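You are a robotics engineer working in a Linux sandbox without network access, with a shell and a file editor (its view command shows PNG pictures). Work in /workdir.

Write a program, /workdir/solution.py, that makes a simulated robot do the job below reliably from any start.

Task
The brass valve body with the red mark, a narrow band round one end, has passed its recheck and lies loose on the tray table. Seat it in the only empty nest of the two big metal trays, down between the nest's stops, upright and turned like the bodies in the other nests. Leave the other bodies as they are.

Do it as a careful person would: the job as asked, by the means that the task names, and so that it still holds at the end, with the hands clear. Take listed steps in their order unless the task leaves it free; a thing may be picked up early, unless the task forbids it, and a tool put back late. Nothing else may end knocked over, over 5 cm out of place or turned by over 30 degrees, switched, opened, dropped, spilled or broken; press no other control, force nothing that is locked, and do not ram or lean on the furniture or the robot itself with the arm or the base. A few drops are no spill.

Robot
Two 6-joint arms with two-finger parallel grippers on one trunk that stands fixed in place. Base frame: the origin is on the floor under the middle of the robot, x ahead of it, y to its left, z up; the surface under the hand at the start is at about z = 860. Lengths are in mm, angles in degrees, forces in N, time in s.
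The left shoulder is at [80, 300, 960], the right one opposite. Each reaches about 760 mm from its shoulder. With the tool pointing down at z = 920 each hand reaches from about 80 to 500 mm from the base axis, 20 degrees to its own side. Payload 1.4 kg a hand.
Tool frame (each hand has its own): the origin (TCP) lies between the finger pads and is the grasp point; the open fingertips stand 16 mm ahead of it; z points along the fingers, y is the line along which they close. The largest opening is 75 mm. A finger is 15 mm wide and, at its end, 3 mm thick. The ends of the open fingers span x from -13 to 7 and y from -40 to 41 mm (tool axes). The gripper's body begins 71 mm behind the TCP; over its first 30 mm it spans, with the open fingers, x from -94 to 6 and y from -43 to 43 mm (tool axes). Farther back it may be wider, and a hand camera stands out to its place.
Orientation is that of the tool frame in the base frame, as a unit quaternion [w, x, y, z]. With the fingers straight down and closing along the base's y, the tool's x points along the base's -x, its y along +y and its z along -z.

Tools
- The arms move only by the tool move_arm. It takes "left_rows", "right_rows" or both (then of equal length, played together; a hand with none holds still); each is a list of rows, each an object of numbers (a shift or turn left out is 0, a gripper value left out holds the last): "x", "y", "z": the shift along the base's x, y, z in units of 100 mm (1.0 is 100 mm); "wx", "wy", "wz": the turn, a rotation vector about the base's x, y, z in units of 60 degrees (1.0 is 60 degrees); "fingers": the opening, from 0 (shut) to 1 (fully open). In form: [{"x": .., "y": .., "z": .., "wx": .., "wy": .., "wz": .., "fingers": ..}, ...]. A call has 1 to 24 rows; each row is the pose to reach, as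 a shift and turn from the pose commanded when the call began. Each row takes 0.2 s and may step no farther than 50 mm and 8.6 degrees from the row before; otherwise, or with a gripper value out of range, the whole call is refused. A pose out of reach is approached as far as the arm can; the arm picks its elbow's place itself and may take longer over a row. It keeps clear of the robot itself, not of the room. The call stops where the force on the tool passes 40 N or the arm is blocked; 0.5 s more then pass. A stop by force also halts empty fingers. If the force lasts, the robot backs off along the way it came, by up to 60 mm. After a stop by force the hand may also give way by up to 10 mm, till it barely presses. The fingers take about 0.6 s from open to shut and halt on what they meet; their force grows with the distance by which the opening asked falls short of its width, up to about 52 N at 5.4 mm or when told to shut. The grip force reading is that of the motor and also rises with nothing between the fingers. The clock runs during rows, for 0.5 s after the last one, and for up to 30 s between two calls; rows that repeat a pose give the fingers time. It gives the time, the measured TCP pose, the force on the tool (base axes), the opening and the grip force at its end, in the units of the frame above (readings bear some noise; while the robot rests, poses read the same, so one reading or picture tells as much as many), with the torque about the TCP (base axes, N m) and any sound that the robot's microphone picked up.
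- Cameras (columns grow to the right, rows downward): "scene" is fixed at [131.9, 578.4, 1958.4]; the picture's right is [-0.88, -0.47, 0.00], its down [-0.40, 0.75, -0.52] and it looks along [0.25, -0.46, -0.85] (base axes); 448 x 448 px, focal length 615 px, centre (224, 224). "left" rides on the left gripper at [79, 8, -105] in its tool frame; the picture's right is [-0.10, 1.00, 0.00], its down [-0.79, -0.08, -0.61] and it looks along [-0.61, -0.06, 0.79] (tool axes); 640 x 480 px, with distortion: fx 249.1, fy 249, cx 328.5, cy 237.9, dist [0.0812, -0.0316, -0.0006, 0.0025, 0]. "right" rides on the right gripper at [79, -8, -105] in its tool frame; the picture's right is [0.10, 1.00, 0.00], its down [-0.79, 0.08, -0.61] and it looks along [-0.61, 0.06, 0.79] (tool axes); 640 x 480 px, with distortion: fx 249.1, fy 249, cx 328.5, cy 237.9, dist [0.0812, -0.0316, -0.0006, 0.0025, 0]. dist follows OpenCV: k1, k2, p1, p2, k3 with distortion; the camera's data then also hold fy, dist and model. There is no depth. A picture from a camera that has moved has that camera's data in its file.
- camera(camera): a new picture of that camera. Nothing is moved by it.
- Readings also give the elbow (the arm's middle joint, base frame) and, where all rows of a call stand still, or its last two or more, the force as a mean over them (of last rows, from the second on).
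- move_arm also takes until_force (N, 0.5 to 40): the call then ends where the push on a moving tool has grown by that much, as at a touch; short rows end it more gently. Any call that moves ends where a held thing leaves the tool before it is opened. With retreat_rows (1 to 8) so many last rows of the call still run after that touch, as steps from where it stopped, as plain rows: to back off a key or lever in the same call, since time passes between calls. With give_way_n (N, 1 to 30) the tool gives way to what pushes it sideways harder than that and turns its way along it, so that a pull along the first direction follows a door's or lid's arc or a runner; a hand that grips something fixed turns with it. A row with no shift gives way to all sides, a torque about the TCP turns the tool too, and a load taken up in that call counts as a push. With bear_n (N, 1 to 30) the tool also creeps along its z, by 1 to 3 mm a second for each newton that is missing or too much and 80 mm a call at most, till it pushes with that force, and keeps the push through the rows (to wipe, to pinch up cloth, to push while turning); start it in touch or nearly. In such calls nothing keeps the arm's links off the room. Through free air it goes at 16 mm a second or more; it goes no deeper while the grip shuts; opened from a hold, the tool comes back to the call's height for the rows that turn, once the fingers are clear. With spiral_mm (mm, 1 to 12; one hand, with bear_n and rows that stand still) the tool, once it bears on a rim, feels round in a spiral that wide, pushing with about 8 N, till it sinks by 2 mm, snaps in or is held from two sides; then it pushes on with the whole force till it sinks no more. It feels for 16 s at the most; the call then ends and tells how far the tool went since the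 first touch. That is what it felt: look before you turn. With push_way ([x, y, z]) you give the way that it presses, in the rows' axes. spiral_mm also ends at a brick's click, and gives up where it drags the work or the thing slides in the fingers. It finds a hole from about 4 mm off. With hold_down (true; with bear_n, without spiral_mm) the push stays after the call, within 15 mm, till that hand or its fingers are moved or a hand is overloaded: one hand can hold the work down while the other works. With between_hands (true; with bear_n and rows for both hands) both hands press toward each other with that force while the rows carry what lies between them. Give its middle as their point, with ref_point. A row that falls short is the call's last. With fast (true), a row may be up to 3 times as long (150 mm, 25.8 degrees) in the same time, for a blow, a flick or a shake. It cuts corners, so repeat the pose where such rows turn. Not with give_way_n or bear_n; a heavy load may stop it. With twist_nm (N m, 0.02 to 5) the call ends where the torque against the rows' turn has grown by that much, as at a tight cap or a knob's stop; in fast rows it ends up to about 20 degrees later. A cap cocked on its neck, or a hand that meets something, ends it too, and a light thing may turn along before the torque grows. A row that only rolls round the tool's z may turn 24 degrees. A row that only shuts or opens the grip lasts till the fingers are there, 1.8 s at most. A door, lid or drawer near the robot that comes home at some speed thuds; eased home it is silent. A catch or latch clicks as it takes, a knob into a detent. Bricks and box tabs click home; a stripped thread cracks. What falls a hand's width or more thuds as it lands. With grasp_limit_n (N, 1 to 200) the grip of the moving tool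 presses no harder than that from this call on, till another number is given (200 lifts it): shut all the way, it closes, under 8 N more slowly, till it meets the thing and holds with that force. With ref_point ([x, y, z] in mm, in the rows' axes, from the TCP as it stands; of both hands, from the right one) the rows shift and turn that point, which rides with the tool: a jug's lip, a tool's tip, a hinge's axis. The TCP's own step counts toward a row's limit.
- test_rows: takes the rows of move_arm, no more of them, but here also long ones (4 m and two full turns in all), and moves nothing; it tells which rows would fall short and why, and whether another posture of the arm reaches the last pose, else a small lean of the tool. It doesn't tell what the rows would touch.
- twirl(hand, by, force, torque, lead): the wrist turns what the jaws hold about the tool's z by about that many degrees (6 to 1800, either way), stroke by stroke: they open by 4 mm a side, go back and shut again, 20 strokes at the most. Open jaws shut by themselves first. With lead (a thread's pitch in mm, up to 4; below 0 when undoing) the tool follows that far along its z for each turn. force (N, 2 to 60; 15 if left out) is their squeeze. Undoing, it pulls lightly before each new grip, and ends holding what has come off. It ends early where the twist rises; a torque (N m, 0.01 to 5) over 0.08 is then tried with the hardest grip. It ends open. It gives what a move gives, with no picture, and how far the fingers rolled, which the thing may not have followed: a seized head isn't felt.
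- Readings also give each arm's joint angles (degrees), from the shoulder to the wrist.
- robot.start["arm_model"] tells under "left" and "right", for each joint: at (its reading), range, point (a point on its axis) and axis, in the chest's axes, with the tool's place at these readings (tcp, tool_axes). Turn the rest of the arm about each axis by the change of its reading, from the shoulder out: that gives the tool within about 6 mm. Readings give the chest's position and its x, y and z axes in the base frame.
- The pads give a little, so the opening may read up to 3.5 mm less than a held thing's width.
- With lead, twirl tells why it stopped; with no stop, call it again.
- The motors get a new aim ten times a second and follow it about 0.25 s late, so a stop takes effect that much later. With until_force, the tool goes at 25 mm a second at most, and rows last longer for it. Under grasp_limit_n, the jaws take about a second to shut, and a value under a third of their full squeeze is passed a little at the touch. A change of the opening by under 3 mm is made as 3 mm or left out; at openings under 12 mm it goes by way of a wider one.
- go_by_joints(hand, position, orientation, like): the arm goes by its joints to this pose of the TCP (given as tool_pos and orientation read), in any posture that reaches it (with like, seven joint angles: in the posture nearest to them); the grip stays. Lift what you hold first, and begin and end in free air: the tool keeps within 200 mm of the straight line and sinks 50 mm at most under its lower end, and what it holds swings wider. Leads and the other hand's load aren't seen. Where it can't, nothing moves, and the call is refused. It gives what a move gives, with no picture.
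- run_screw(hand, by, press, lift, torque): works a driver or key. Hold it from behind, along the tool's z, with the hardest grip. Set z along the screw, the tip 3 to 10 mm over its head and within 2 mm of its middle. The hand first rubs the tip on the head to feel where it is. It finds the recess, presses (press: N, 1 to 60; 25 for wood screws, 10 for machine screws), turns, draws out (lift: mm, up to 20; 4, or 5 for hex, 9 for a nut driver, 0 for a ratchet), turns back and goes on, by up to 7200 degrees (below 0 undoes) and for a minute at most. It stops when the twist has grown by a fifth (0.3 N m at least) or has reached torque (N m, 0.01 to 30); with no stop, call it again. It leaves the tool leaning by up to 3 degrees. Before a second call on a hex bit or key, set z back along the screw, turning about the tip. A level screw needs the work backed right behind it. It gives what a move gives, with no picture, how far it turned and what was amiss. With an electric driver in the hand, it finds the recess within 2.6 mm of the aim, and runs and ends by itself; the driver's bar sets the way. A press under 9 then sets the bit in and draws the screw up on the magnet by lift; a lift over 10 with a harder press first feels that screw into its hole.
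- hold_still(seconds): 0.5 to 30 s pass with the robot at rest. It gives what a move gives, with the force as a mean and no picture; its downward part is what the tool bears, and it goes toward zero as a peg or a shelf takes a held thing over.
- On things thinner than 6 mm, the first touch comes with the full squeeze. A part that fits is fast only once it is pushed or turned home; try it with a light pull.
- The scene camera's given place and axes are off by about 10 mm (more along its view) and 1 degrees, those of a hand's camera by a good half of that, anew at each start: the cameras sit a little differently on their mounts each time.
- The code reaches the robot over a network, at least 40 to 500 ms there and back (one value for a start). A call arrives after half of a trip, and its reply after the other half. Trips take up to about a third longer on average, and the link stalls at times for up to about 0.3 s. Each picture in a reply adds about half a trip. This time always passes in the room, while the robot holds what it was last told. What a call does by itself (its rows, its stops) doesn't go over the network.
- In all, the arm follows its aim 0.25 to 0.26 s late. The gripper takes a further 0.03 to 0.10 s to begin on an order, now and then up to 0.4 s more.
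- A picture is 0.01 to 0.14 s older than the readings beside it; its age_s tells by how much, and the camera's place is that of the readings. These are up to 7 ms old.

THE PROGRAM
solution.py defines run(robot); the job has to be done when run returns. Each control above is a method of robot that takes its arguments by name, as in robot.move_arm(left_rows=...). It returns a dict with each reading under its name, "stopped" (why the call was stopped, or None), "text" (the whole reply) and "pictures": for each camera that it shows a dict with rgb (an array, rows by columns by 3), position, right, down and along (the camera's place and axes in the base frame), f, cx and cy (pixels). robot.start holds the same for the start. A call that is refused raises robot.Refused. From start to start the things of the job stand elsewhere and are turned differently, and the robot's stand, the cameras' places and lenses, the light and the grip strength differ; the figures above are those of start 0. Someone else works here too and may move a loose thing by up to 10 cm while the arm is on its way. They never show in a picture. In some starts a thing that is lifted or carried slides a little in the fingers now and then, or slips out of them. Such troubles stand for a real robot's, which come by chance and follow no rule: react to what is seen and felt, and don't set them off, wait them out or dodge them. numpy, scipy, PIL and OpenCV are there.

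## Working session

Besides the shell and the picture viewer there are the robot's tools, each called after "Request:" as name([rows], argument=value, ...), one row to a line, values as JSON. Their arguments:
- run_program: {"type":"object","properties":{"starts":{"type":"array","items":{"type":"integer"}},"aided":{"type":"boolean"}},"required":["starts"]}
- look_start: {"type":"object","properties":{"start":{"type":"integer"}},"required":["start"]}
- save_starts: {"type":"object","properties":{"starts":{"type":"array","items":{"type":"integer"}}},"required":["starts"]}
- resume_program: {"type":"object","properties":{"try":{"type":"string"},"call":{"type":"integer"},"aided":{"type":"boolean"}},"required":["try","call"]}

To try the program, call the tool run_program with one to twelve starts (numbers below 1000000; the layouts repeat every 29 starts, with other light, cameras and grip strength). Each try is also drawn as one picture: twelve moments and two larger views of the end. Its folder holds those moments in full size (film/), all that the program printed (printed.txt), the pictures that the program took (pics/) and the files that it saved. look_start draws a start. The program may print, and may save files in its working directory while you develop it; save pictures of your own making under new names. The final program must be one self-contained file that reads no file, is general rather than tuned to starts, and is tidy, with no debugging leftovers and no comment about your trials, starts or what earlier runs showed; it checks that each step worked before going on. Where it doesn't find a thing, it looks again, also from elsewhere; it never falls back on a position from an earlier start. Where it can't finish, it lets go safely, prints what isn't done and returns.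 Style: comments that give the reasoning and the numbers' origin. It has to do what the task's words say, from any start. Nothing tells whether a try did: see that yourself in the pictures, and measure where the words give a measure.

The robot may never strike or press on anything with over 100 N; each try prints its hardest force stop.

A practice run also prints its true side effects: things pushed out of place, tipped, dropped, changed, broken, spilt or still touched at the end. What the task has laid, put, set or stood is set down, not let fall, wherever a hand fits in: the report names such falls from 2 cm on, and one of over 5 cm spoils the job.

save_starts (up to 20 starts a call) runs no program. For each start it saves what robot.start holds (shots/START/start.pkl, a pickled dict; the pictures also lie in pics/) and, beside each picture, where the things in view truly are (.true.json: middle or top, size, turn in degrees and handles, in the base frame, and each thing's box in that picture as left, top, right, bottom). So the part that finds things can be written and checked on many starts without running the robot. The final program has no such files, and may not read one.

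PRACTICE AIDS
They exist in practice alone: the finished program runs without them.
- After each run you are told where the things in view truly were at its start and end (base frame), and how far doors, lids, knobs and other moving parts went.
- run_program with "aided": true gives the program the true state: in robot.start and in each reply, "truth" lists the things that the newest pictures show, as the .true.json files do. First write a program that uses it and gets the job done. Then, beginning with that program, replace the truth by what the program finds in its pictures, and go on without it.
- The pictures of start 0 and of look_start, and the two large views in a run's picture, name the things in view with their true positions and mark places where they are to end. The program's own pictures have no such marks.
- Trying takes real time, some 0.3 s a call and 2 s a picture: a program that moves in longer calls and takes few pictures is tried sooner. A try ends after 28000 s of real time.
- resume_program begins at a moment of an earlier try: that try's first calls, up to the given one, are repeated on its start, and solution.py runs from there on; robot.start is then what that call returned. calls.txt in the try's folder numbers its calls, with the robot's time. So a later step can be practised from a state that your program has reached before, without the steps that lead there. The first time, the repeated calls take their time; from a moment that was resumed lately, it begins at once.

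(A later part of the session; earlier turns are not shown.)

```bash
cd /workdir; sed -n 1,420p solution.py
```

```text
"""Seat the red-marked brass valve body in the empty nest of the trays.

The nest lies too far out for a hand that points straight down, so the body is
taken by its upright port with a leaning hand.  Where no single grip serves both
the body's place and the nest, the body is first set down nearer and turned.
The arms' readings are off by degrees, so every grip and every set-down is aimed
by fitting models of the body and the nests to the hand camera's pictures.

Lengths are in mm and poses are 4x4 matrices.  The body's frame has its origin
under the upright port, on the surface that the body rests on, x toward the red
band and the branch along -y.  A nest's frame is that of a body seated in it.
"""
from collections import namedtuple
from itertools import chain

import cv2
import numpy as np
from numpy.linalg import inv, norm
from scipy.ndimage import map_coordinates, maximum_filter
from scipy.optimize import least_squares
from scipy.spatial import ConvexHull
from scipy.spatial.transform import Rotation

TABLE_Z = 860.0          # from the robot's description
TRAY_Z = TABLE_Z + 20.0  # the trays' top
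# Sizes of the body and the trays, measured in calibrated close-up pictures.
BODY_TOP = 50.6          # the upright port's rim
TUBE_Z = 11.3            # the axis of the run and the branch
STOP_TOP = 8.0           # the stops leave about 5 mm round a seated body
PITCH = np.array([70.0, -44.55])  # nests lie at PITCH * (i, j), with i + j even
NEIGHBOURS = PITCH * np.array([(1, 1), (1, -1), (-1, 1), (-1, -1), (0, 2), (0, -2)])
TRAY_MARGIN = 56.0       # from the front row of nests to the tray's edge
TABLE_MARGIN = 400.0     # and to the table's edge, with 50 mm for the scene camera's error


# ---------------------------------------------------------------- poses

def pose(R, p):
    R, p = np.asarray(R, float), np.asarray(p, float)
    T = np.zeros(np.broadcast_shapes(R.shape[:-2], p.shape[:-1]) + (4, 4))
    T[..., :3, :3], T[..., :3, 3], T[..., 3, 3] = R, p, 1
    return T


def euler(order, *angles):
    """Rotation matrices from angles in degrees, broadcast against each other."""
    a = np.stack(np.broadcast_arrays(*angles), -1).astype(float)
    R = Rotation.from_euler(order, a.reshape(-1, len(order)), degrees=True)
    return R.as_matrix().reshape(a.shape[:-1] + (3, 3))


def shift(x=0.0, y=0.0, z=0.0):
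    return pose(np.eye(3), [x, y, z])


def upright(p, yaw):
    return pose(euler("Z", yaw), p)


def yaw_of(T):
    return np.degrees(np.arctan2(T[1, 0] - T[0, 1], T[0, 0] + T[1, 1]))


def tilt_of(T):
    return np.degrees(np.arccos(np.clip(T[2, 2], -1, 1)))


def apply(T, X):
    return np.asarray(X, float) @ np.swapaxes(T[..., :3, :3], -1, -2) + (
        T[:3, 3] if T.ndim == 2 else T[..., None, :3, 3])


def nudge(d):
    """The pose of a shift (mm) and a rotation vector (degrees) in one 6-vector."""
    return pose(Rotation.from_rotvec(d[..., 3:], degrees=True).as_matrix(), d[..., :3])


def turned_about(point, rotvec):
    return shift(*point) @ nudge(np.r_[0.0, 0, 0, rotvec]) @ shift(*np.negative(point))


def offset(A, B):
    """The 6-vector d with A @ nudge(d) == B."""
    D = inv(A) @ B
    return np.r_[D[:3, 3], Rotation.from_matrix(D[:3, :3]).as_rotvec(degrees=True)]


def near(A, B, mm, degrees):
    d = offset(A, B)
    return norm(d[:3]) < mm and norm(d[3:]) < degrees


# ---------------------------------------------------------------- models

# What a surface looks like.  Each face of a steel stop counts on from STEEL.
NOTHING, THREAD, CASTING, BORE, BAND, END_FACE, HAND, STEEL = range(8)
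EDGE_STEP = 2.0  # spacing of the points along a model's edges


class Round:
    """A frustum from s[0] to s[1] along an axis; its far end may show a bore."""

    def __init__(self, origin, axis, s, r, kind, bore=0.0):
        self.origin, self.axis = np.array(origin, float), np.array(axis, float)
        self.s, self.r, self.kind, self.bore = s, np.broadcast_to(r, 2), kind, bore
        u = np.cross(self.axis, [1, 0, 0] if axis[2] else [0, 0, 1])
        a = np.linspace(0, 2 * np.pi, int(66 / EDGE_STEP), endpoint=False)
        out = np.outer(np.cos(a), u) + np.outer(np.sin(a), np.cross(self.axis, u))
        rings = list(zip(self.s, self.r)) + ([(s[1], bore)] if bore else [])
        self.points = np.vstack([self.origin + at * self.axis + radius * out for at, radius in rings])
        self.tangents = np.tile(np.cross(self.axis, out), (len(rings), 1))

    def hit(self, eye, rays):
        (s0, s1), (r0, r1) = self.s, self.r
        taper = (r1 - r0) / (s1 - s0)
        eye_s, ray_s = (eye - self.origin) @ self.axis, rays @ self.axis
        eye_r = eye - self.origin - eye_s * self.axis
        ray_r = rays - ray_s[:, None] * self.axis
        radius = r0 + taper * (eye_s - s0)
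        a = (ray_r ** 2).sum(1) - (taper * ray_s) ** 2
        b = ray_r @ eye_r - taper * ray_s * radius
        kind = np.full(len(rays), self.kind)
        with np.errstate(all="ignore"):
            t = (-b - np.sqrt(b * b - a * (eye_r @ eye_r - radius ** 2))) / a
            s = eye_s + t * ray_s
            t = np.where((s >= s0) & (s <= s1) & (t > 0), t, np.inf)
            if not s0 <= eye_s <= s1:
                end = int(eye_s > s1)
                t_end = (self.s[end] - eye_s) / ray_s
                r_end = norm(eye_r + t_end[:, None] * ray_r, axis=1)
                on_end = (r_end <= self.r[end]) & (t_end > 0) & (t_end < t)
                t = np.where(on_end, t_end, t)
                if end and self.bore:
                    kind[on_end] = np.where(r_end[on_end] < self.bore, BORE, END_FACE)
        return t, kind

    def edges(self, eye):
        """The rims and, for a cylinder, the two lines where the sight grazes it."""
        if self.r[0] != self.r[1]:
            return self.points, self.tangents
        out = eye - self.origin - (eye - self.origin) @ self.axis * self.axis
        cos = min(self.r[0] / norm(out), 1.0)
        out, side = out / norm(out), np.cross(self.axis, out / norm(out))
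        line = self.origin + np.outer(np.arange(self.s[0] + 1, self.s[1], EDGE_STEP), self.axis)
        limbs = [line + self.r[0] * (cos * out + k * np.sqrt(1 - cos ** 2) * side) for k in (-1, 1)]
        return (np.vstack([self.points] + limbs),
                np.vstack([self.tangents, np.tile(self.axis, (2 * len(line), 1))]))


class Convex:
    """The convex hull of some corners."""

    def __init__(self, corners, kind):
        self.planes = np.unique(ConvexHull(corners).equations.round(6), axis=0)
        self.kind = kind

    def hit(self, eye, rays):
        slope = rays @ self.planes[:, :3].T
        with np.errstate(all="ignore"):
            t = -(self.planes[:, :3] @ eye + self.planes[:, 3]) / slope
        enter = np.where(slope < 0, t, -np.inf)
        first, leave = enter.max(1), np.where(slope >= 0, t, np.inf).min(1)
        kind = self.kind + enter.argmax(1) * (self.kind == STEEL)
        return np.where((first < leave) & (first > 0), first, np.inf), kind


def along_lines(lines, step):
    """Points and tangents along straight pieces given by their two ends."""
    points, tangents = [], []
    for a, b in np.array(lines, float):
        n = max(1, round(norm(b - a) / step))
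        points.append(a + np.outer((np.arange(n) + 0.5) / n, b - a))
        tangents.append(np.tile((b - a) / norm(b - a), (n, 1)))
    return np.vstack(points), np.vstack(tangents)


class Prism(Convex):
    """An upright prism over a convex outline."""

    def __init__(self, outline, z, kind):
        low, high = (np.c_[outline, np.full(len(outline), level)] for level in z)
        super().__init__(np.vstack([low, high]), kind)
        self.lines = along_lines([*zip(low, np.roll(low, 1, 0)), *zip(high, np.roll(high, 1, 0)),
                                  *zip(low, high)], EDGE_STEP)

    def edges(self, eye):
        return self.lines


HUB = np.array([0, 0, TUBE_Z])
HEXAGON = euler("Z", np.arange(30, 360, 60))[:, :2, 0] * 15.8


def body_model():
    """Three like threaded tubes, and the upright port with its hexagon."""
    parts = []
    foot, up = (0, 0, 0), (0, 0, 1)
    for axis in ((1, 0, 0), (-1, 0, 0), (0, -1, 0)):
        parts += [Round(HUB, axis, (0, 21.4), 10.5, CASTING),
                  Round(HUB, axis, (21.4, 25), 10.5, THREAD),
                  Round(HUB, axis, (25, 36.3), 11.25, THREAD),
                  Round(HUB, axis, (36.3, 38), (11.25, 10), THREAD, bore=6.9)]
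    return parts + [Round(foot, up, (3, 27.3), 12.5, CASTING),
                    Prism(HEXAGON, (27.3, 34.9), CASTING),
                    Round(foot, up, (34.9, 39.3), 11.8, THREAD),
                    Round(foot, up, (39.3, 48.8), 14, THREAD),
                    Round(foot, up, (48.8, BODY_TOP), (14, 11.8), THREAD, bore=10.15)]


PLAIN_BODY = body_model()
RED_BAND = Round(HUB, (1, 0, 0), (25, 28.8), 11.7, BAND)
MARKED_BODY = PLAIN_BODY + [RED_BAND]
# Seen from the side, the hexagon has a dark seam under it; that shows a held body's tilt.
SEAM = Prism(HEXAGON, (26.7, 27.3), BORE)
# A nest is a bar behind the run and a wedge on each side of the branch.
BAR = np.array([(-20.5, 17), (20.5, 17), (20.5, 21.3), (-20.5, 21.3)])
WEDGE = np.array([(16.5, -16.5), (28.5, -16.5), (28.5, -19), (19, -27.5), (16.5, -27.5)])
STOPS = [Prism(outline, (0, STOP_TOP), STEEL)
         for outline in (BAR, WEDGE, WEDGE * [-1, 1])]
FULL_NEST = PLAIN_BODY + STOPS
BODY_MIDDLE = np.array([0, 0, 20.0])

# A model with its pose; a ball of this radius round BODY_MIDDLE holds all of it.
Thing = namedtuple("Thing", "parts pose radius", defaults=[48.0])


def placed(T, things):
    return [thing._replace(pose=T @ thing.pose) for thing in things]


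def hand_model(opening):
    """The fingers and the gripper in the tool frame, a little too big, to mask them out."""
    face = np.array([(7, 18), (-9, 16), (-16, 7), (-96, -71), (7, -71)])
    thickness = 7 + (18 - face[:, 1]) * 0.3
    fingers = [Convex(np.vstack([np.c_[face[:, 0], side * (opening / 2 - 2 + k * thickness), face[:, 1]]
                                 for k in (0, 1)]), HAND) for side in (-1, 1)]
    gripper = Convex([(x, y, z) for x in (-96, 12) for y in (-55, 55) for z in (-200, -58)], HAND)
    return Thing(fingers + [gripper], np.eye(4), np.inf)


def cast(things, rays):
    """Depth and kind of what each ray from the camera meets first."""
    depth, kind = np.full(len(rays), np.inf), np.full(len(rays), NOTHING)
    unit = rays / norm(rays, axis=1)[:, None]
    for thing in things:
        middle = apply(thing.pose, BODY_MIDDLE)
        close = np.nonzero(middle @ middle - (unit @ middle) ** 2 < thing.radius ** 2)[0]
        eye, local = inv(thing.pose)[:3, 3], rays[close] @ thing.pose[:3, :3]
        for part in thing.parts if len(close) else ():
            t, k = part.hit(eye, local)
            first = t < depth[close]
            depth[close[first]], kind[close[first]] = t[first], k[first]
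    return depth, kind


# ---------------------------------------------------------------- pictures

class View:
    """A picture with its camera and the colour cues drawn from it."""

    def __init__(self, picture):
        axes = np.array([picture["right"], picture["down"], picture["along"]]).T
        self.pose = pose(Rotation.from_matrix(axes).as_matrix(), picture["position"])
        self.focal = np.array([picture["f"], picture.get("fy", picture["f"])])
        self.centre = np.array([picture["cx"], picture["cy"]]) - 0.5
        self.distortion = np.array(picture.get("dist", np.zeros(5)), float)
        rgb = cv2.GaussianBlur(np.asarray(picture["rgb"], np.float32), (0, 0), 0.6) + 8
        self.size = np.array(rgb.shape[1::-1])
        self.light = rgb.mean(2)
        r, g, b = np.moveaxis(rgb * self.white_balance(rgb), 2, 0)
        # Ratios tell what a pixel is, whatever the light: on grey steel both are 0, log(g/b)
        # is 0.3 on threads and 0.6 on the casting, and log(r/g) is over 0.6 on the band.
        self.yellow, self.red = np.log(g / b), np.log(r / g)
        self.brass = np.clip(np.maximum(self.yellow - 0.07, self.red - 0.3) / 0.12, 0, 1)
        # Differences mix linearly across a blurred edge, so they tell where it lies.
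        self.yellow_step, self.red_step = g - b, r - g

    def white_balance(self, rgb):
        """Gains that make the bare table and trays grey."""
        grid = np.stack(np.meshgrid(np.arange(300, 800, 6), np.arange(-400, 250, 6), TABLE_Z), -1)
        uv = self.project(apply(inv(self.pose), grid.reshape(-1, 3)))
        u, v = uv[self.shows(uv)].astype(int).T
        pixels = rgb[v, u] if len(u) > 300 else rgb[::5, ::5].reshape(-1, 3)
        ratios = np.log(pixels[:, [1]] / pixels)[pixels.mean(1) >= np.percentile(pixels.mean(1), 30)]
        # Brass is yellower than any bare surface, so the bluer part of the sample is bare.
        bare = ratios[ratios[:, 2] <= np.percentile(ratios[:, 2], 25) + 0.08]
        return np.exp(np.median(bare, 0)).astype(np.float32)

    def project(self, X):
        z = np.maximum(X[..., 2], 1e-3)
        x, y = np.clip(X[..., 0] / z, -1.6, 1.6), np.clip(X[..., 1] / z, -1.6, 1.6)
        k1, k2, p1, p2, k3 = self.distortion
        r2 = np.minimum(x * x + y * y, 3.0)
        gain = 1 + r2 * (k1 + r2 * (k2 + r2 * k3))
        return self.centre + self.focal * np.stack(
            [x * gain + 2 * p1 * x * y + p2 * (r2 + 2 * x * x),
             y * gain + p1 * (r2 + 2 * y * y) + 2 * p2 * x * y], -1)

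    def rays(self, uv):
        X = np.c_[(uv - self.centre) / self.focal, np.ones(len(uv))]
        for _ in range(8):
            X[:, :2] += (uv - self.project(X)) / self.focal
        return X

    def shows(self, uv, margin=1):
        return ((uv > margin) & (uv < self.size - 1 - margin)).all(-1)

    def pixels(self, uv):
        return np.moveaxis(np.clip(uv + 0.5, 0, self.size - 1).astype(int), -1, 0)

    def sample(self, image, uv):
        return map_coordinates(image, [uv[..., 1], uv[..., 0]], order=1, mode="nearest")

    def image_normals(self, X, tangents):
        uv = self.project(X)
        along = self.project(X + 0.1 * tangents) - uv
        return uv, np.c_[along[:, 1], -along[:, 0]] / (norm(along, axis=1)[:, None] + 1e-9)

    def slopes(self, image, uv, normals, radius):
        """The image's slope across edge points, at half-pixel steps out to radius."""
        across = np.arange(-radius - 1, radius + 1.01, 0.5)[:, None, None] * normals[:, None, None]
        sideways = np.array([-1, 0, 1])[:, None] * (normals[:, ::-1] * [-1, 1])[:, None, None]
        profile = self.sample(image, uv[:, None, None] + across + sideways).mean(2)
        return profile[:, 2:] - profile[:, :-2]


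def strongest(slopes, radius):
    """Offset and weight of the best peak in each row of slopes; 1 is a clear edge."""
    at = np.arange(-radius, radius + 0.01, 0.5)
    left, mid, right = slopes[:, :-2], slopes[:, 1:-1], slopes[:, 2:]
    peaks = np.where((mid > left) & (mid >= right), np.sqrt(np.maximum(mid, 0)), 0)
    pick = np.arange(len(mid)), (peaks * np.exp(-0.5 * (at / radius) ** 2)).argmax(1)
    a, b, c = left[pick], mid[pick], right[pick]
    found = at[pick[1]] + 0.25 * np.clip((a - c) / (a - 2 * b + c - 1e-9), -1, 1)
    return found, np.where((peaks[pick] > 0) & (b > 0.25), np.minimum(b, 1), 0)


def visible_edges(view, T, things, others):
    """Edge points of things (posed in the frame T) that show, with the kinds on their two sides."""
    scene = placed(T, things) + others
    X, tangents = [], []
    for thing in things:
        in_camera = T @ thing.pose
        # The rows far behind the first thing are mostly hidden, and only cost time.
        if norm(in_camera[:3, 3]) < norm(T[:3, 3]) + 130:
            eye = inv(in_camera)[:3, 3]
            for points, along in (part.edges(eye) for part in thing.parts):
                X.append(apply(in_camera, points))
                tangents.append(along @ in_camera[:3, :3].T)
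    X = np.vstack(X)
    uv, normals = view.image_normals(X, np.vstack(tangents))
    keep = view.shows(uv, 5) & (X[:, 2] > 20)
    X, uv, normals = X[keep], uv[keep], normals[keep]
    depth, kinds = cast(scene, view.rays(np.vstack([uv - 0.05 * normals, uv + 0.05 * normals])))
    depth, kinds = depth.reshape(2, -1), kinds.reshape(2, -1)
    # An end face mirrors its surroundings, so only its edge to the bore can be relied on.
    vague = (kinds == END_FACE).any(0) & ~(kinds == BORE).any(0)
    keep = ((kinds[0] != kinds[1]) & (abs(depth.min(0) - X[:, 2]) < 1.2)
            & ~vague & ~(kinds == HAND).any(0))
    return apply(inv(T), X[keep]), uv[keep], normals[keep], kinds[:, keep]


def match_edges(view, uv, normals, kinds, radius):
    """Search across each edge point in the cue that tells its two sides apart."""
    def rise(flags):
        return np.sign(np.diff(flags.astype(int), axis=0)).T

    yellowness = 2 * (kinds == CASTING) + (kinds == THREAD)
    # The divisors are the slopes, in grey levels a pixel, of a faint but clear edge.
    slopes = view.slopes(view.yellow_step, uv, normals, radius) * rise(yellowness) / 6
    red = view.slopes(view.red_step, uv, normals, radius)
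    wider = view.slopes(view.light, uv, normals, radius + 0.5)
    light, ridge = wider[:, 1:-1], wider[:, :-2] - wider[:, 2:]
    steel = ((kinds >= STEEL) | (kinds == NOTHING)).all(0)
    # Steel is brighter or darker than the tray by what it mirrors, and its bevels may gleam.
    # Its edges lie close together: it counts only once the model is near.
    gleam = ridge * (kinds >= STEEL).all(0)[:, None]
    slopes[steel] = np.maximum(abs(light), gleam)[steel] / 10 * (radius <= 3)
    for kind, cue in ((BORE, -light / 15), (BAND, red / 9)):
        touches = (kinds == kind).any(0)
        slopes[touches] = (cue * rise(kinds == kind))[touches]
    return (*strongest(slopes, radius), steel)


def solve_step(view, T, X, normals, found, weights, radius, prior, spread):
    """Move T so that the points X meet their edges; outliers count little."""
    uv = view.project(apply(T, X))
    J = np.stack([((view.project(apply(T @ nudge(d), X)) - uv) * normals).sum(1) * 100
                  for d in np.eye(6) / 100], 1)
    # Neighbouring edge points err together, so the prior is weighed against groups of ten.
    pull, back, d = 10 / np.asarray(spread, float) ** 2, offset(T, prior), np.zeros(6)
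    for _ in range(6):
        w = weights / (1 + ((found - J @ d) / (radius / 4)) ** 2) * 4 / radius
        d = np.linalg.solve((J.T * w) @ J + np.diag(pull), (J.T * w) @ found + pull * back)
    return T @ nudge(d), (weights > 0) & (abs(found - J @ d) < 1.0)


# support: the share of the brass edges that were met; steel: that of the first thing's stops.
Fit = namedtuple("Fit", "pose support steel")


def fit_edges(view, T, things, others, radii, spread=(15, 15, 15, 8, 8, 8)):
    """Refine T, the pose of things in the camera, searching ever closer to their edges.

    radii are the search's widths in pixels; spread is how far T may be off, as for nudge.
    """
    prior = T
    for radius in radii:
        X, uv, normals, kinds = visible_edges(view, T, things, others)
        if len(X) < 30:
            return Fit(T, 0.0, 0.0)
        found, weights, steel = match_edges(view, uv, normals, kinds, radius)
        # The stops are exact, while each seated body lies a little its own way; close to
        # the camera that makes several pixels.
        trust = np.where(steel, 3, np.minimum(apply(T, X)[:, 2] / T[2, 3], 1) ** 2)
        T, met = solve_step(view, T, X, normals, found, weights * trust, radius, prior, spread)
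    own = steel & (abs(X[:, :2]) < 30).all(1)
    support = trust[met & ~steel].sum() / max(trust[~steel].sum(), 30)
    return Fit(T, support, met[own].sum() / max(own.sum(), 10))
```

Request:
run_program(starts=[120,121,122,123,124,125], aided=false)

```text
start 120: the program ran to its end; ended at 178 s after 73 calls; force stops 0; side effects: none; picture: runs/020_start120/film.png
truly, at the start (base frame, mm): red-marked valve body middle [428.0, -16.0, 885.0], turned -139.0 degrees; empty tray nest top [641.0, 11.0, 880.0], turned 90.0 degrees; brass valve body middle [646.0, -268.0, 905.0], turned 92.0 degrees; brass valve body middle [646.0, -451.0, 905.0], turned 90.0 degrees; brass valve body middle [646.0, -128.0, 905.0], turned 91.0 degrees; brass valve body middle [690.0, -199.0, 905.0], turned 89.0 degrees; brass valve body middle [690.0, 81.0, 905.0], turned 92.0 degrees; brass valve body middle [690.0, -522.0, 905.0], turned 89.0 degrees; brass valve body middle [735.0, -451.0, 905.0], turned 92.0 degrees; brass valve body middle [735.0, -130.0, 905.0], turned 89.0 degrees; brass valve body middle [690.0, -59.0, 905.0], turned 91.0 degrees; brass valve body middle [646.0, -592.0, 905.0], turned 88.0 degrees; brass valve body middle [780.0, -200.0, 905.0], turned 88.0 degrees; brass valve body middle [824.0, -268.0, 905.0], turned 92.0 degrees; brass valve body middle [780.0, 80.0, 905.0], turned 89.0 degrees; brass valve body middle [780.0, -522.0, 905.0], turned 89.0 degrees
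truly, at the end (base frame, mm): red-marked valve body middle [645.0, 8.0, 905.0], turned 92.0 degrees; empty tray nest top [641.0, 11.0, 880.0], turned 90.0 degrees; brass valve body middle [646.0, -451.0, 905.0], turned 90.0 degrees; brass valve body middle [646.0, -268.0, 905.0], turned 92.0 degrees; brass valve body middle [690.0, -381.0, 905.0], turned 91.0 degrees; brass valve body middle [646.0, -592.0, 905.0], turned 88.0 degrees; brass valve body middle [690.0, -522.0, 905.0], turned 89.0 degrees; brass valve body middle [646.0, -128.0, 905.0], turned 91.0 degrees; brass valve body middle [690.0, -199.0, 905.0], turned 89.0 degrees
Starting over: stopped in row 14 (right hand): the held thing left the tool; the commanded pose is now the measured one
Starting over: stopped in row 13 (right hand): the held thing left the tool; the commanded pose is now the measured one
The marked body is seated in the nest.

start 121: the program ran to its end; ended at 114 s after 47 calls; force stops 0; side effects: none; picture: runs/020_start121/film.png
truly, at the start (base frame, mm): red-marked valve body middle [441.0, 19.0, 885.0], turned 78.0 degrees; empty tray nest top [691.0, 61.0, 880.0], turned 90.0 degrees; brass valve body middle [696.0, -218.0, 905.0], turned 92.0 degrees; brass valve body middle [696.0, -401.0, 905.0], turned 90.0 degrees; brass valve body middle [740.0, -331.0, 905.0], turned 91.0 degrees; brass valve body middle [696.0, -78.0, 905.0], turned 91.0 degrees; brass valve body middle [740.0, -149.0, 905.0], turned 89.0 degrees; brass valve body middle [740.0, 131.0, 905.0], turned 92.0 degrees; brass valve body middle [740.0, -472.0, 905.0], turned 89.0 degrees; brass valve body middle [696.0, -542.0, 905.0], turned 88.0 degrees; brass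 valve body middle [785.0, -219.0, 905.0], turned 88.0 degrees; brass valve body middle [785.0, -401.0, 905.0], turned 92.0 degrees; brass valve body middle [830.0, -332.0, 905.0], turned 91.0 degrees; brass valve body middle [785.0, -80.0, 905.0], turned 89.0 degrees; brass valve body middle [740.0, -9.0, 905.0], turned 91.0 degrees
truly, at the end (base frame, mm): red-marked valve body middle [695.0, 63.0, 905.0], turned 91.0 degrees; empty tray nest top [691.0, 61.0, 880.0], turned 90.0 degrees; brass valve body middle [696.0, -401.0, 905.0], turned 90.0 degrees; brass valve body middle [696.0, -542.0, 905.0], turned 88.0 degrees; brass valve body middle [696.0, -218.0, 905.0], turned 92.0 degrees; brass valve body middle [740.0, -331.0, 905.0], turned 91.0 degrees
The marked body is seated in the nest.

start 122: the program ran to its end; ended at 134 s after 44 calls; force stops 0; side effects: none; picture: runs/020_start122/film.png
truly, at the start (base frame, mm): red-marked valve body middle [500.0, -42.0, 885.0], turned 72.0 degrees; empty tray nest top [641.0, 11.0, 880.0], turned 90.0 degrees; brass valve body middle [646.0, -268.0, 905.0], turned 92.0 degrees; brass valve body middle [646.0, -451.0, 905.0], turned 90.0 degrees; brass valve body middle [646.0, -128.0, 905.0], turned 91.0 degrees; brass valve body middle [690.0, -381.0, 905.0], turned 91.0 degrees; brass valve body middle [690.0, -199.0, 905.0], turned 89.0 degrees; brass valve body middle [735.0, -269.0, 905.0], turned 88.0 degrees; brass valve body middle [690.0, -522.0, 905.0], turned 89.0 degrees; brass valve body middle [735.0, -451.0, 905.0], turned 92.0 degrees; brass valve body middle [690.0, 81.0, 905.0], turned 92.0 degrees; brass valve body middle [735.0, -130.0, 905.0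], turned 89.0 degrees; brass valve body middle [690.0, -59.0, 905.0], turned 91.0 degrees; brass valve body middle [646.0, -592.0, 905.0], turned 88.0 degrees; brass valve body middle [780.0, -382.0, 905.0], turned 91.0 degrees; brass valve body middle [780.0, -200.0, 905.0], turned 88.0 degrees
truly, at the end (base frame, mm): red-marked valve body middle [644.0, 9.0, 905.0], turned 89.0 degrees; empty tray nest top [641.0, 11.0, 880.0], turned 90.0 degrees; brass valve body middle [646.0, -451.0, 905.0], turned 90.0 degrees; brass valve body middle [646.0, -268.0, 905.0], turned 92.0 degrees; brass valve body middle [690.0, -381.0, 905.0], turned 91.0 degrees; brass valve body middle [646.0, -592.0, 905.0], turned 88.0 degrees; brass valve body middle [690.0, -522.0, 905.0], turned 89.0 degrees; brass valve body middle [646.0, -128.0, 905.0], turned 91.0 degrees; brass valve body middle [690.0, -199.0, 905.0], turned 89.0 degrees; brass valve body middle [735.0, -451.0, 905.0], turned 92.0 degrees
The marked body is seated in the nest.

start 123: the program ran to its end; ended at 141 s after 59 calls; force stops 0; side effects: none; picture: runs/020_start123/film.png
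truly, at the start (base frame, mm): red-marked valve body middle [432.0, 33.0, 885.0], turned 175.0 degrees; empty tray nest top [691.0, -39.0, 880.0], turned 90.0 degrees; brass valve body middle [696.0, -318.0, 905.0], turned 92.0 degrees; brass valve body middle [696.0, -178.0, 905.0], turned 91.0 degrees; brass valve body middle [740.0, -249.0, 905.0], turned 89.0 degrees; brass valve body middle [696.0, -501.0, 905.0], turned 90.0 degrees; brass valve body middle [740.0, -431.0, 905.0], turned 91.0 degrees; brass valve body middle [785.0, -319.0, 905.0], turned 88.0 degrees; brass valve body middle [740.0, -109.0, 905.0], turned 91.0 degrees; brass valve body middle [785.0, -180.0, 905.0], turned 89.0 degrees; brass valve body middle [740.0, 31.0, 905.0], turned 92.0 degrees; brass valve body middle [785.0, -501.0, 905.0], turned 92.0 degrees; brass valve body middle [830.0, -250.0, 905.0], turned 88.0 degrees; brass valve body middle [740.0, -572.0, 905.0], turned 89.0 degrees; brass valve body middle [830.0, -432.0, 905.0], turned 91.0 degrees; brass valve body middle [696.0, -642.0, 905.0], turned 88.0 degrees
truly, at the end (base frame, mm): red-marked valve body middle [695.0, -38.0, 905.0], turned 91.0 degrees; empty tray nest top [691.0, -39.0, 880.0], turned 90.0 degrees; brass valve body middle [696.0, -318.0, 905.0], turned 92.0 degrees; brass valve body middle [696.0, -501.0, 905.0], turned 90.0 degrees
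The marked body is seated in the nest.

start 124: the program ran to its end; ended at 163 s after 73 calls; force stops 0; side effects: none; picture: runs/020_start124/film.png
truly, at the start (base frame, mm): red-marked valve body middle [368.0, -132.0, 885.0], turned -155.0 degrees; empty tray nest top [641.0, -39.0, 880.0], turned 90.0 degrees; brass valve body middle [646.0, -318.0, 905.0], turned 92.0 degrees; brass valve body middle [646.0, -178.0, 905.0], turned 91.0 degrees; brass valve body middle [690.0, -249.0, 905.0], turned 89.0 degrees; brass valve body middle [646.0, -501.0, 905.0], turned 90.0 degrees; brass valve body middle [690.0, -431.0, 905.0], turned 91.0 degrees; brass valve body middle [735.0, -319.0, 905.0], turned 88.0 degrees; brass valve body middle [690.0, -109.0, 905.0], turned 91.0 degrees; brass valve body middle [735.0, -180.0, 905.0], turned 89.0 degrees; brass valve body middle [780.0, -250.0, 905.0], turned 88.0 degrees; brass valve body middle [735.0, -501.0, 905.0], turned 92.0 degrees; brass valve body middle [690.0, -572.0, 905.0], turned 89.0 degrees; brass valve body middle [780.0, -432.0, 905.0], turned 91.0 degrees; brass valve body middle [690.0, 31.0, 905.0], turned 92.0 degrees; brass valve body middle [646.0, -642.0, 905.0], turned 88.0 degrees
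truly, at the end (base frame, mm): red-marked valve body middle [646.0, -40.0, 905.0], turned 91.0 degrees; empty tray nest top [641.0, -39.0, 880.0], turned 90.0 degrees; brass valve body middle [646.0, -318.0, 905.0], turned 92.0 degrees; brass valve body middle [646.0, -501.0, 905.0], turned 90.0 degrees; brass valve body middle [690.0, -431.0, 905.0], turned 91.0 degrees; brass valve body middle [646.0, -178.0, 905.0], turned 91.0 degrees; brass valve body middle [690.0, -249.0, 905.0], turned 89.0 degrees
The marked body is seated in the nest.

start 125: the program ran to its end; ended at 187 s after 67 calls; force stops 0; side effects: none; picture: runs/020_start125/film.png
truly, at the start (base frame, mm): red-marked valve body middle [496.0, -75.0, 885.0], turned -154.0 degrees; empty tray nest top [691.0, 11.0, 880.0], turned 90.0 degrees; brass valve body middle [696.0, -451.0, 905.0], turned 90.0 degrees; brass valve body middle [696.0, -128.0, 905.0], turned 91.0 degrees; brass valve body middle [740.0, -381.0, 905.0], turned 91.0 degrees; brass valve body middle [740.0, -199.0, 905.0], turned 89.0 degrees; brass valve body middle [785.0, -269.0, 905.0], turned 88.0 degrees; brass valve body middle [740.0, 81.0, 905.0], turned 92.0 degrees; brass valve body middle [740.0, -522.0, 905.0], turned 89.0 degrees; brass valve body middle [785.0, -451.0, 905.0], turned 92.0 degrees; brass valve body middle [696.0, -592.0, 905.0], turned 88.0 degrees; brass valve body middle [740.0, -59.0, 905.0], turned 91.0 degrees; brass valve body middle [785.0, -130.0, 905.0], turned 89.0 degrees; brass valve body middle [830.0, -382.0, 905.0], turned 91.0 degrees; brass valve body middle [830.0, -200.0, 905.0], turned 88.0 degrees
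truly, at the end (base frame, mm): red-marked valve body middle [695.0, 8.0, 905.0], turned 92.0 degrees; empty tray nest top [691.0, 11.0, 880.0], turned 90.0 degrees; brass valve body middle [696.0, -451.0, 905.0], turned 90.0 degrees; brass valve body middle [696.0, -268.0, 905.0], turned 92.0 degrees; brass valve body middle [740.0, -381.0, 905.0], turned 91.0 degrees
The marked body is seated in the nest.
```

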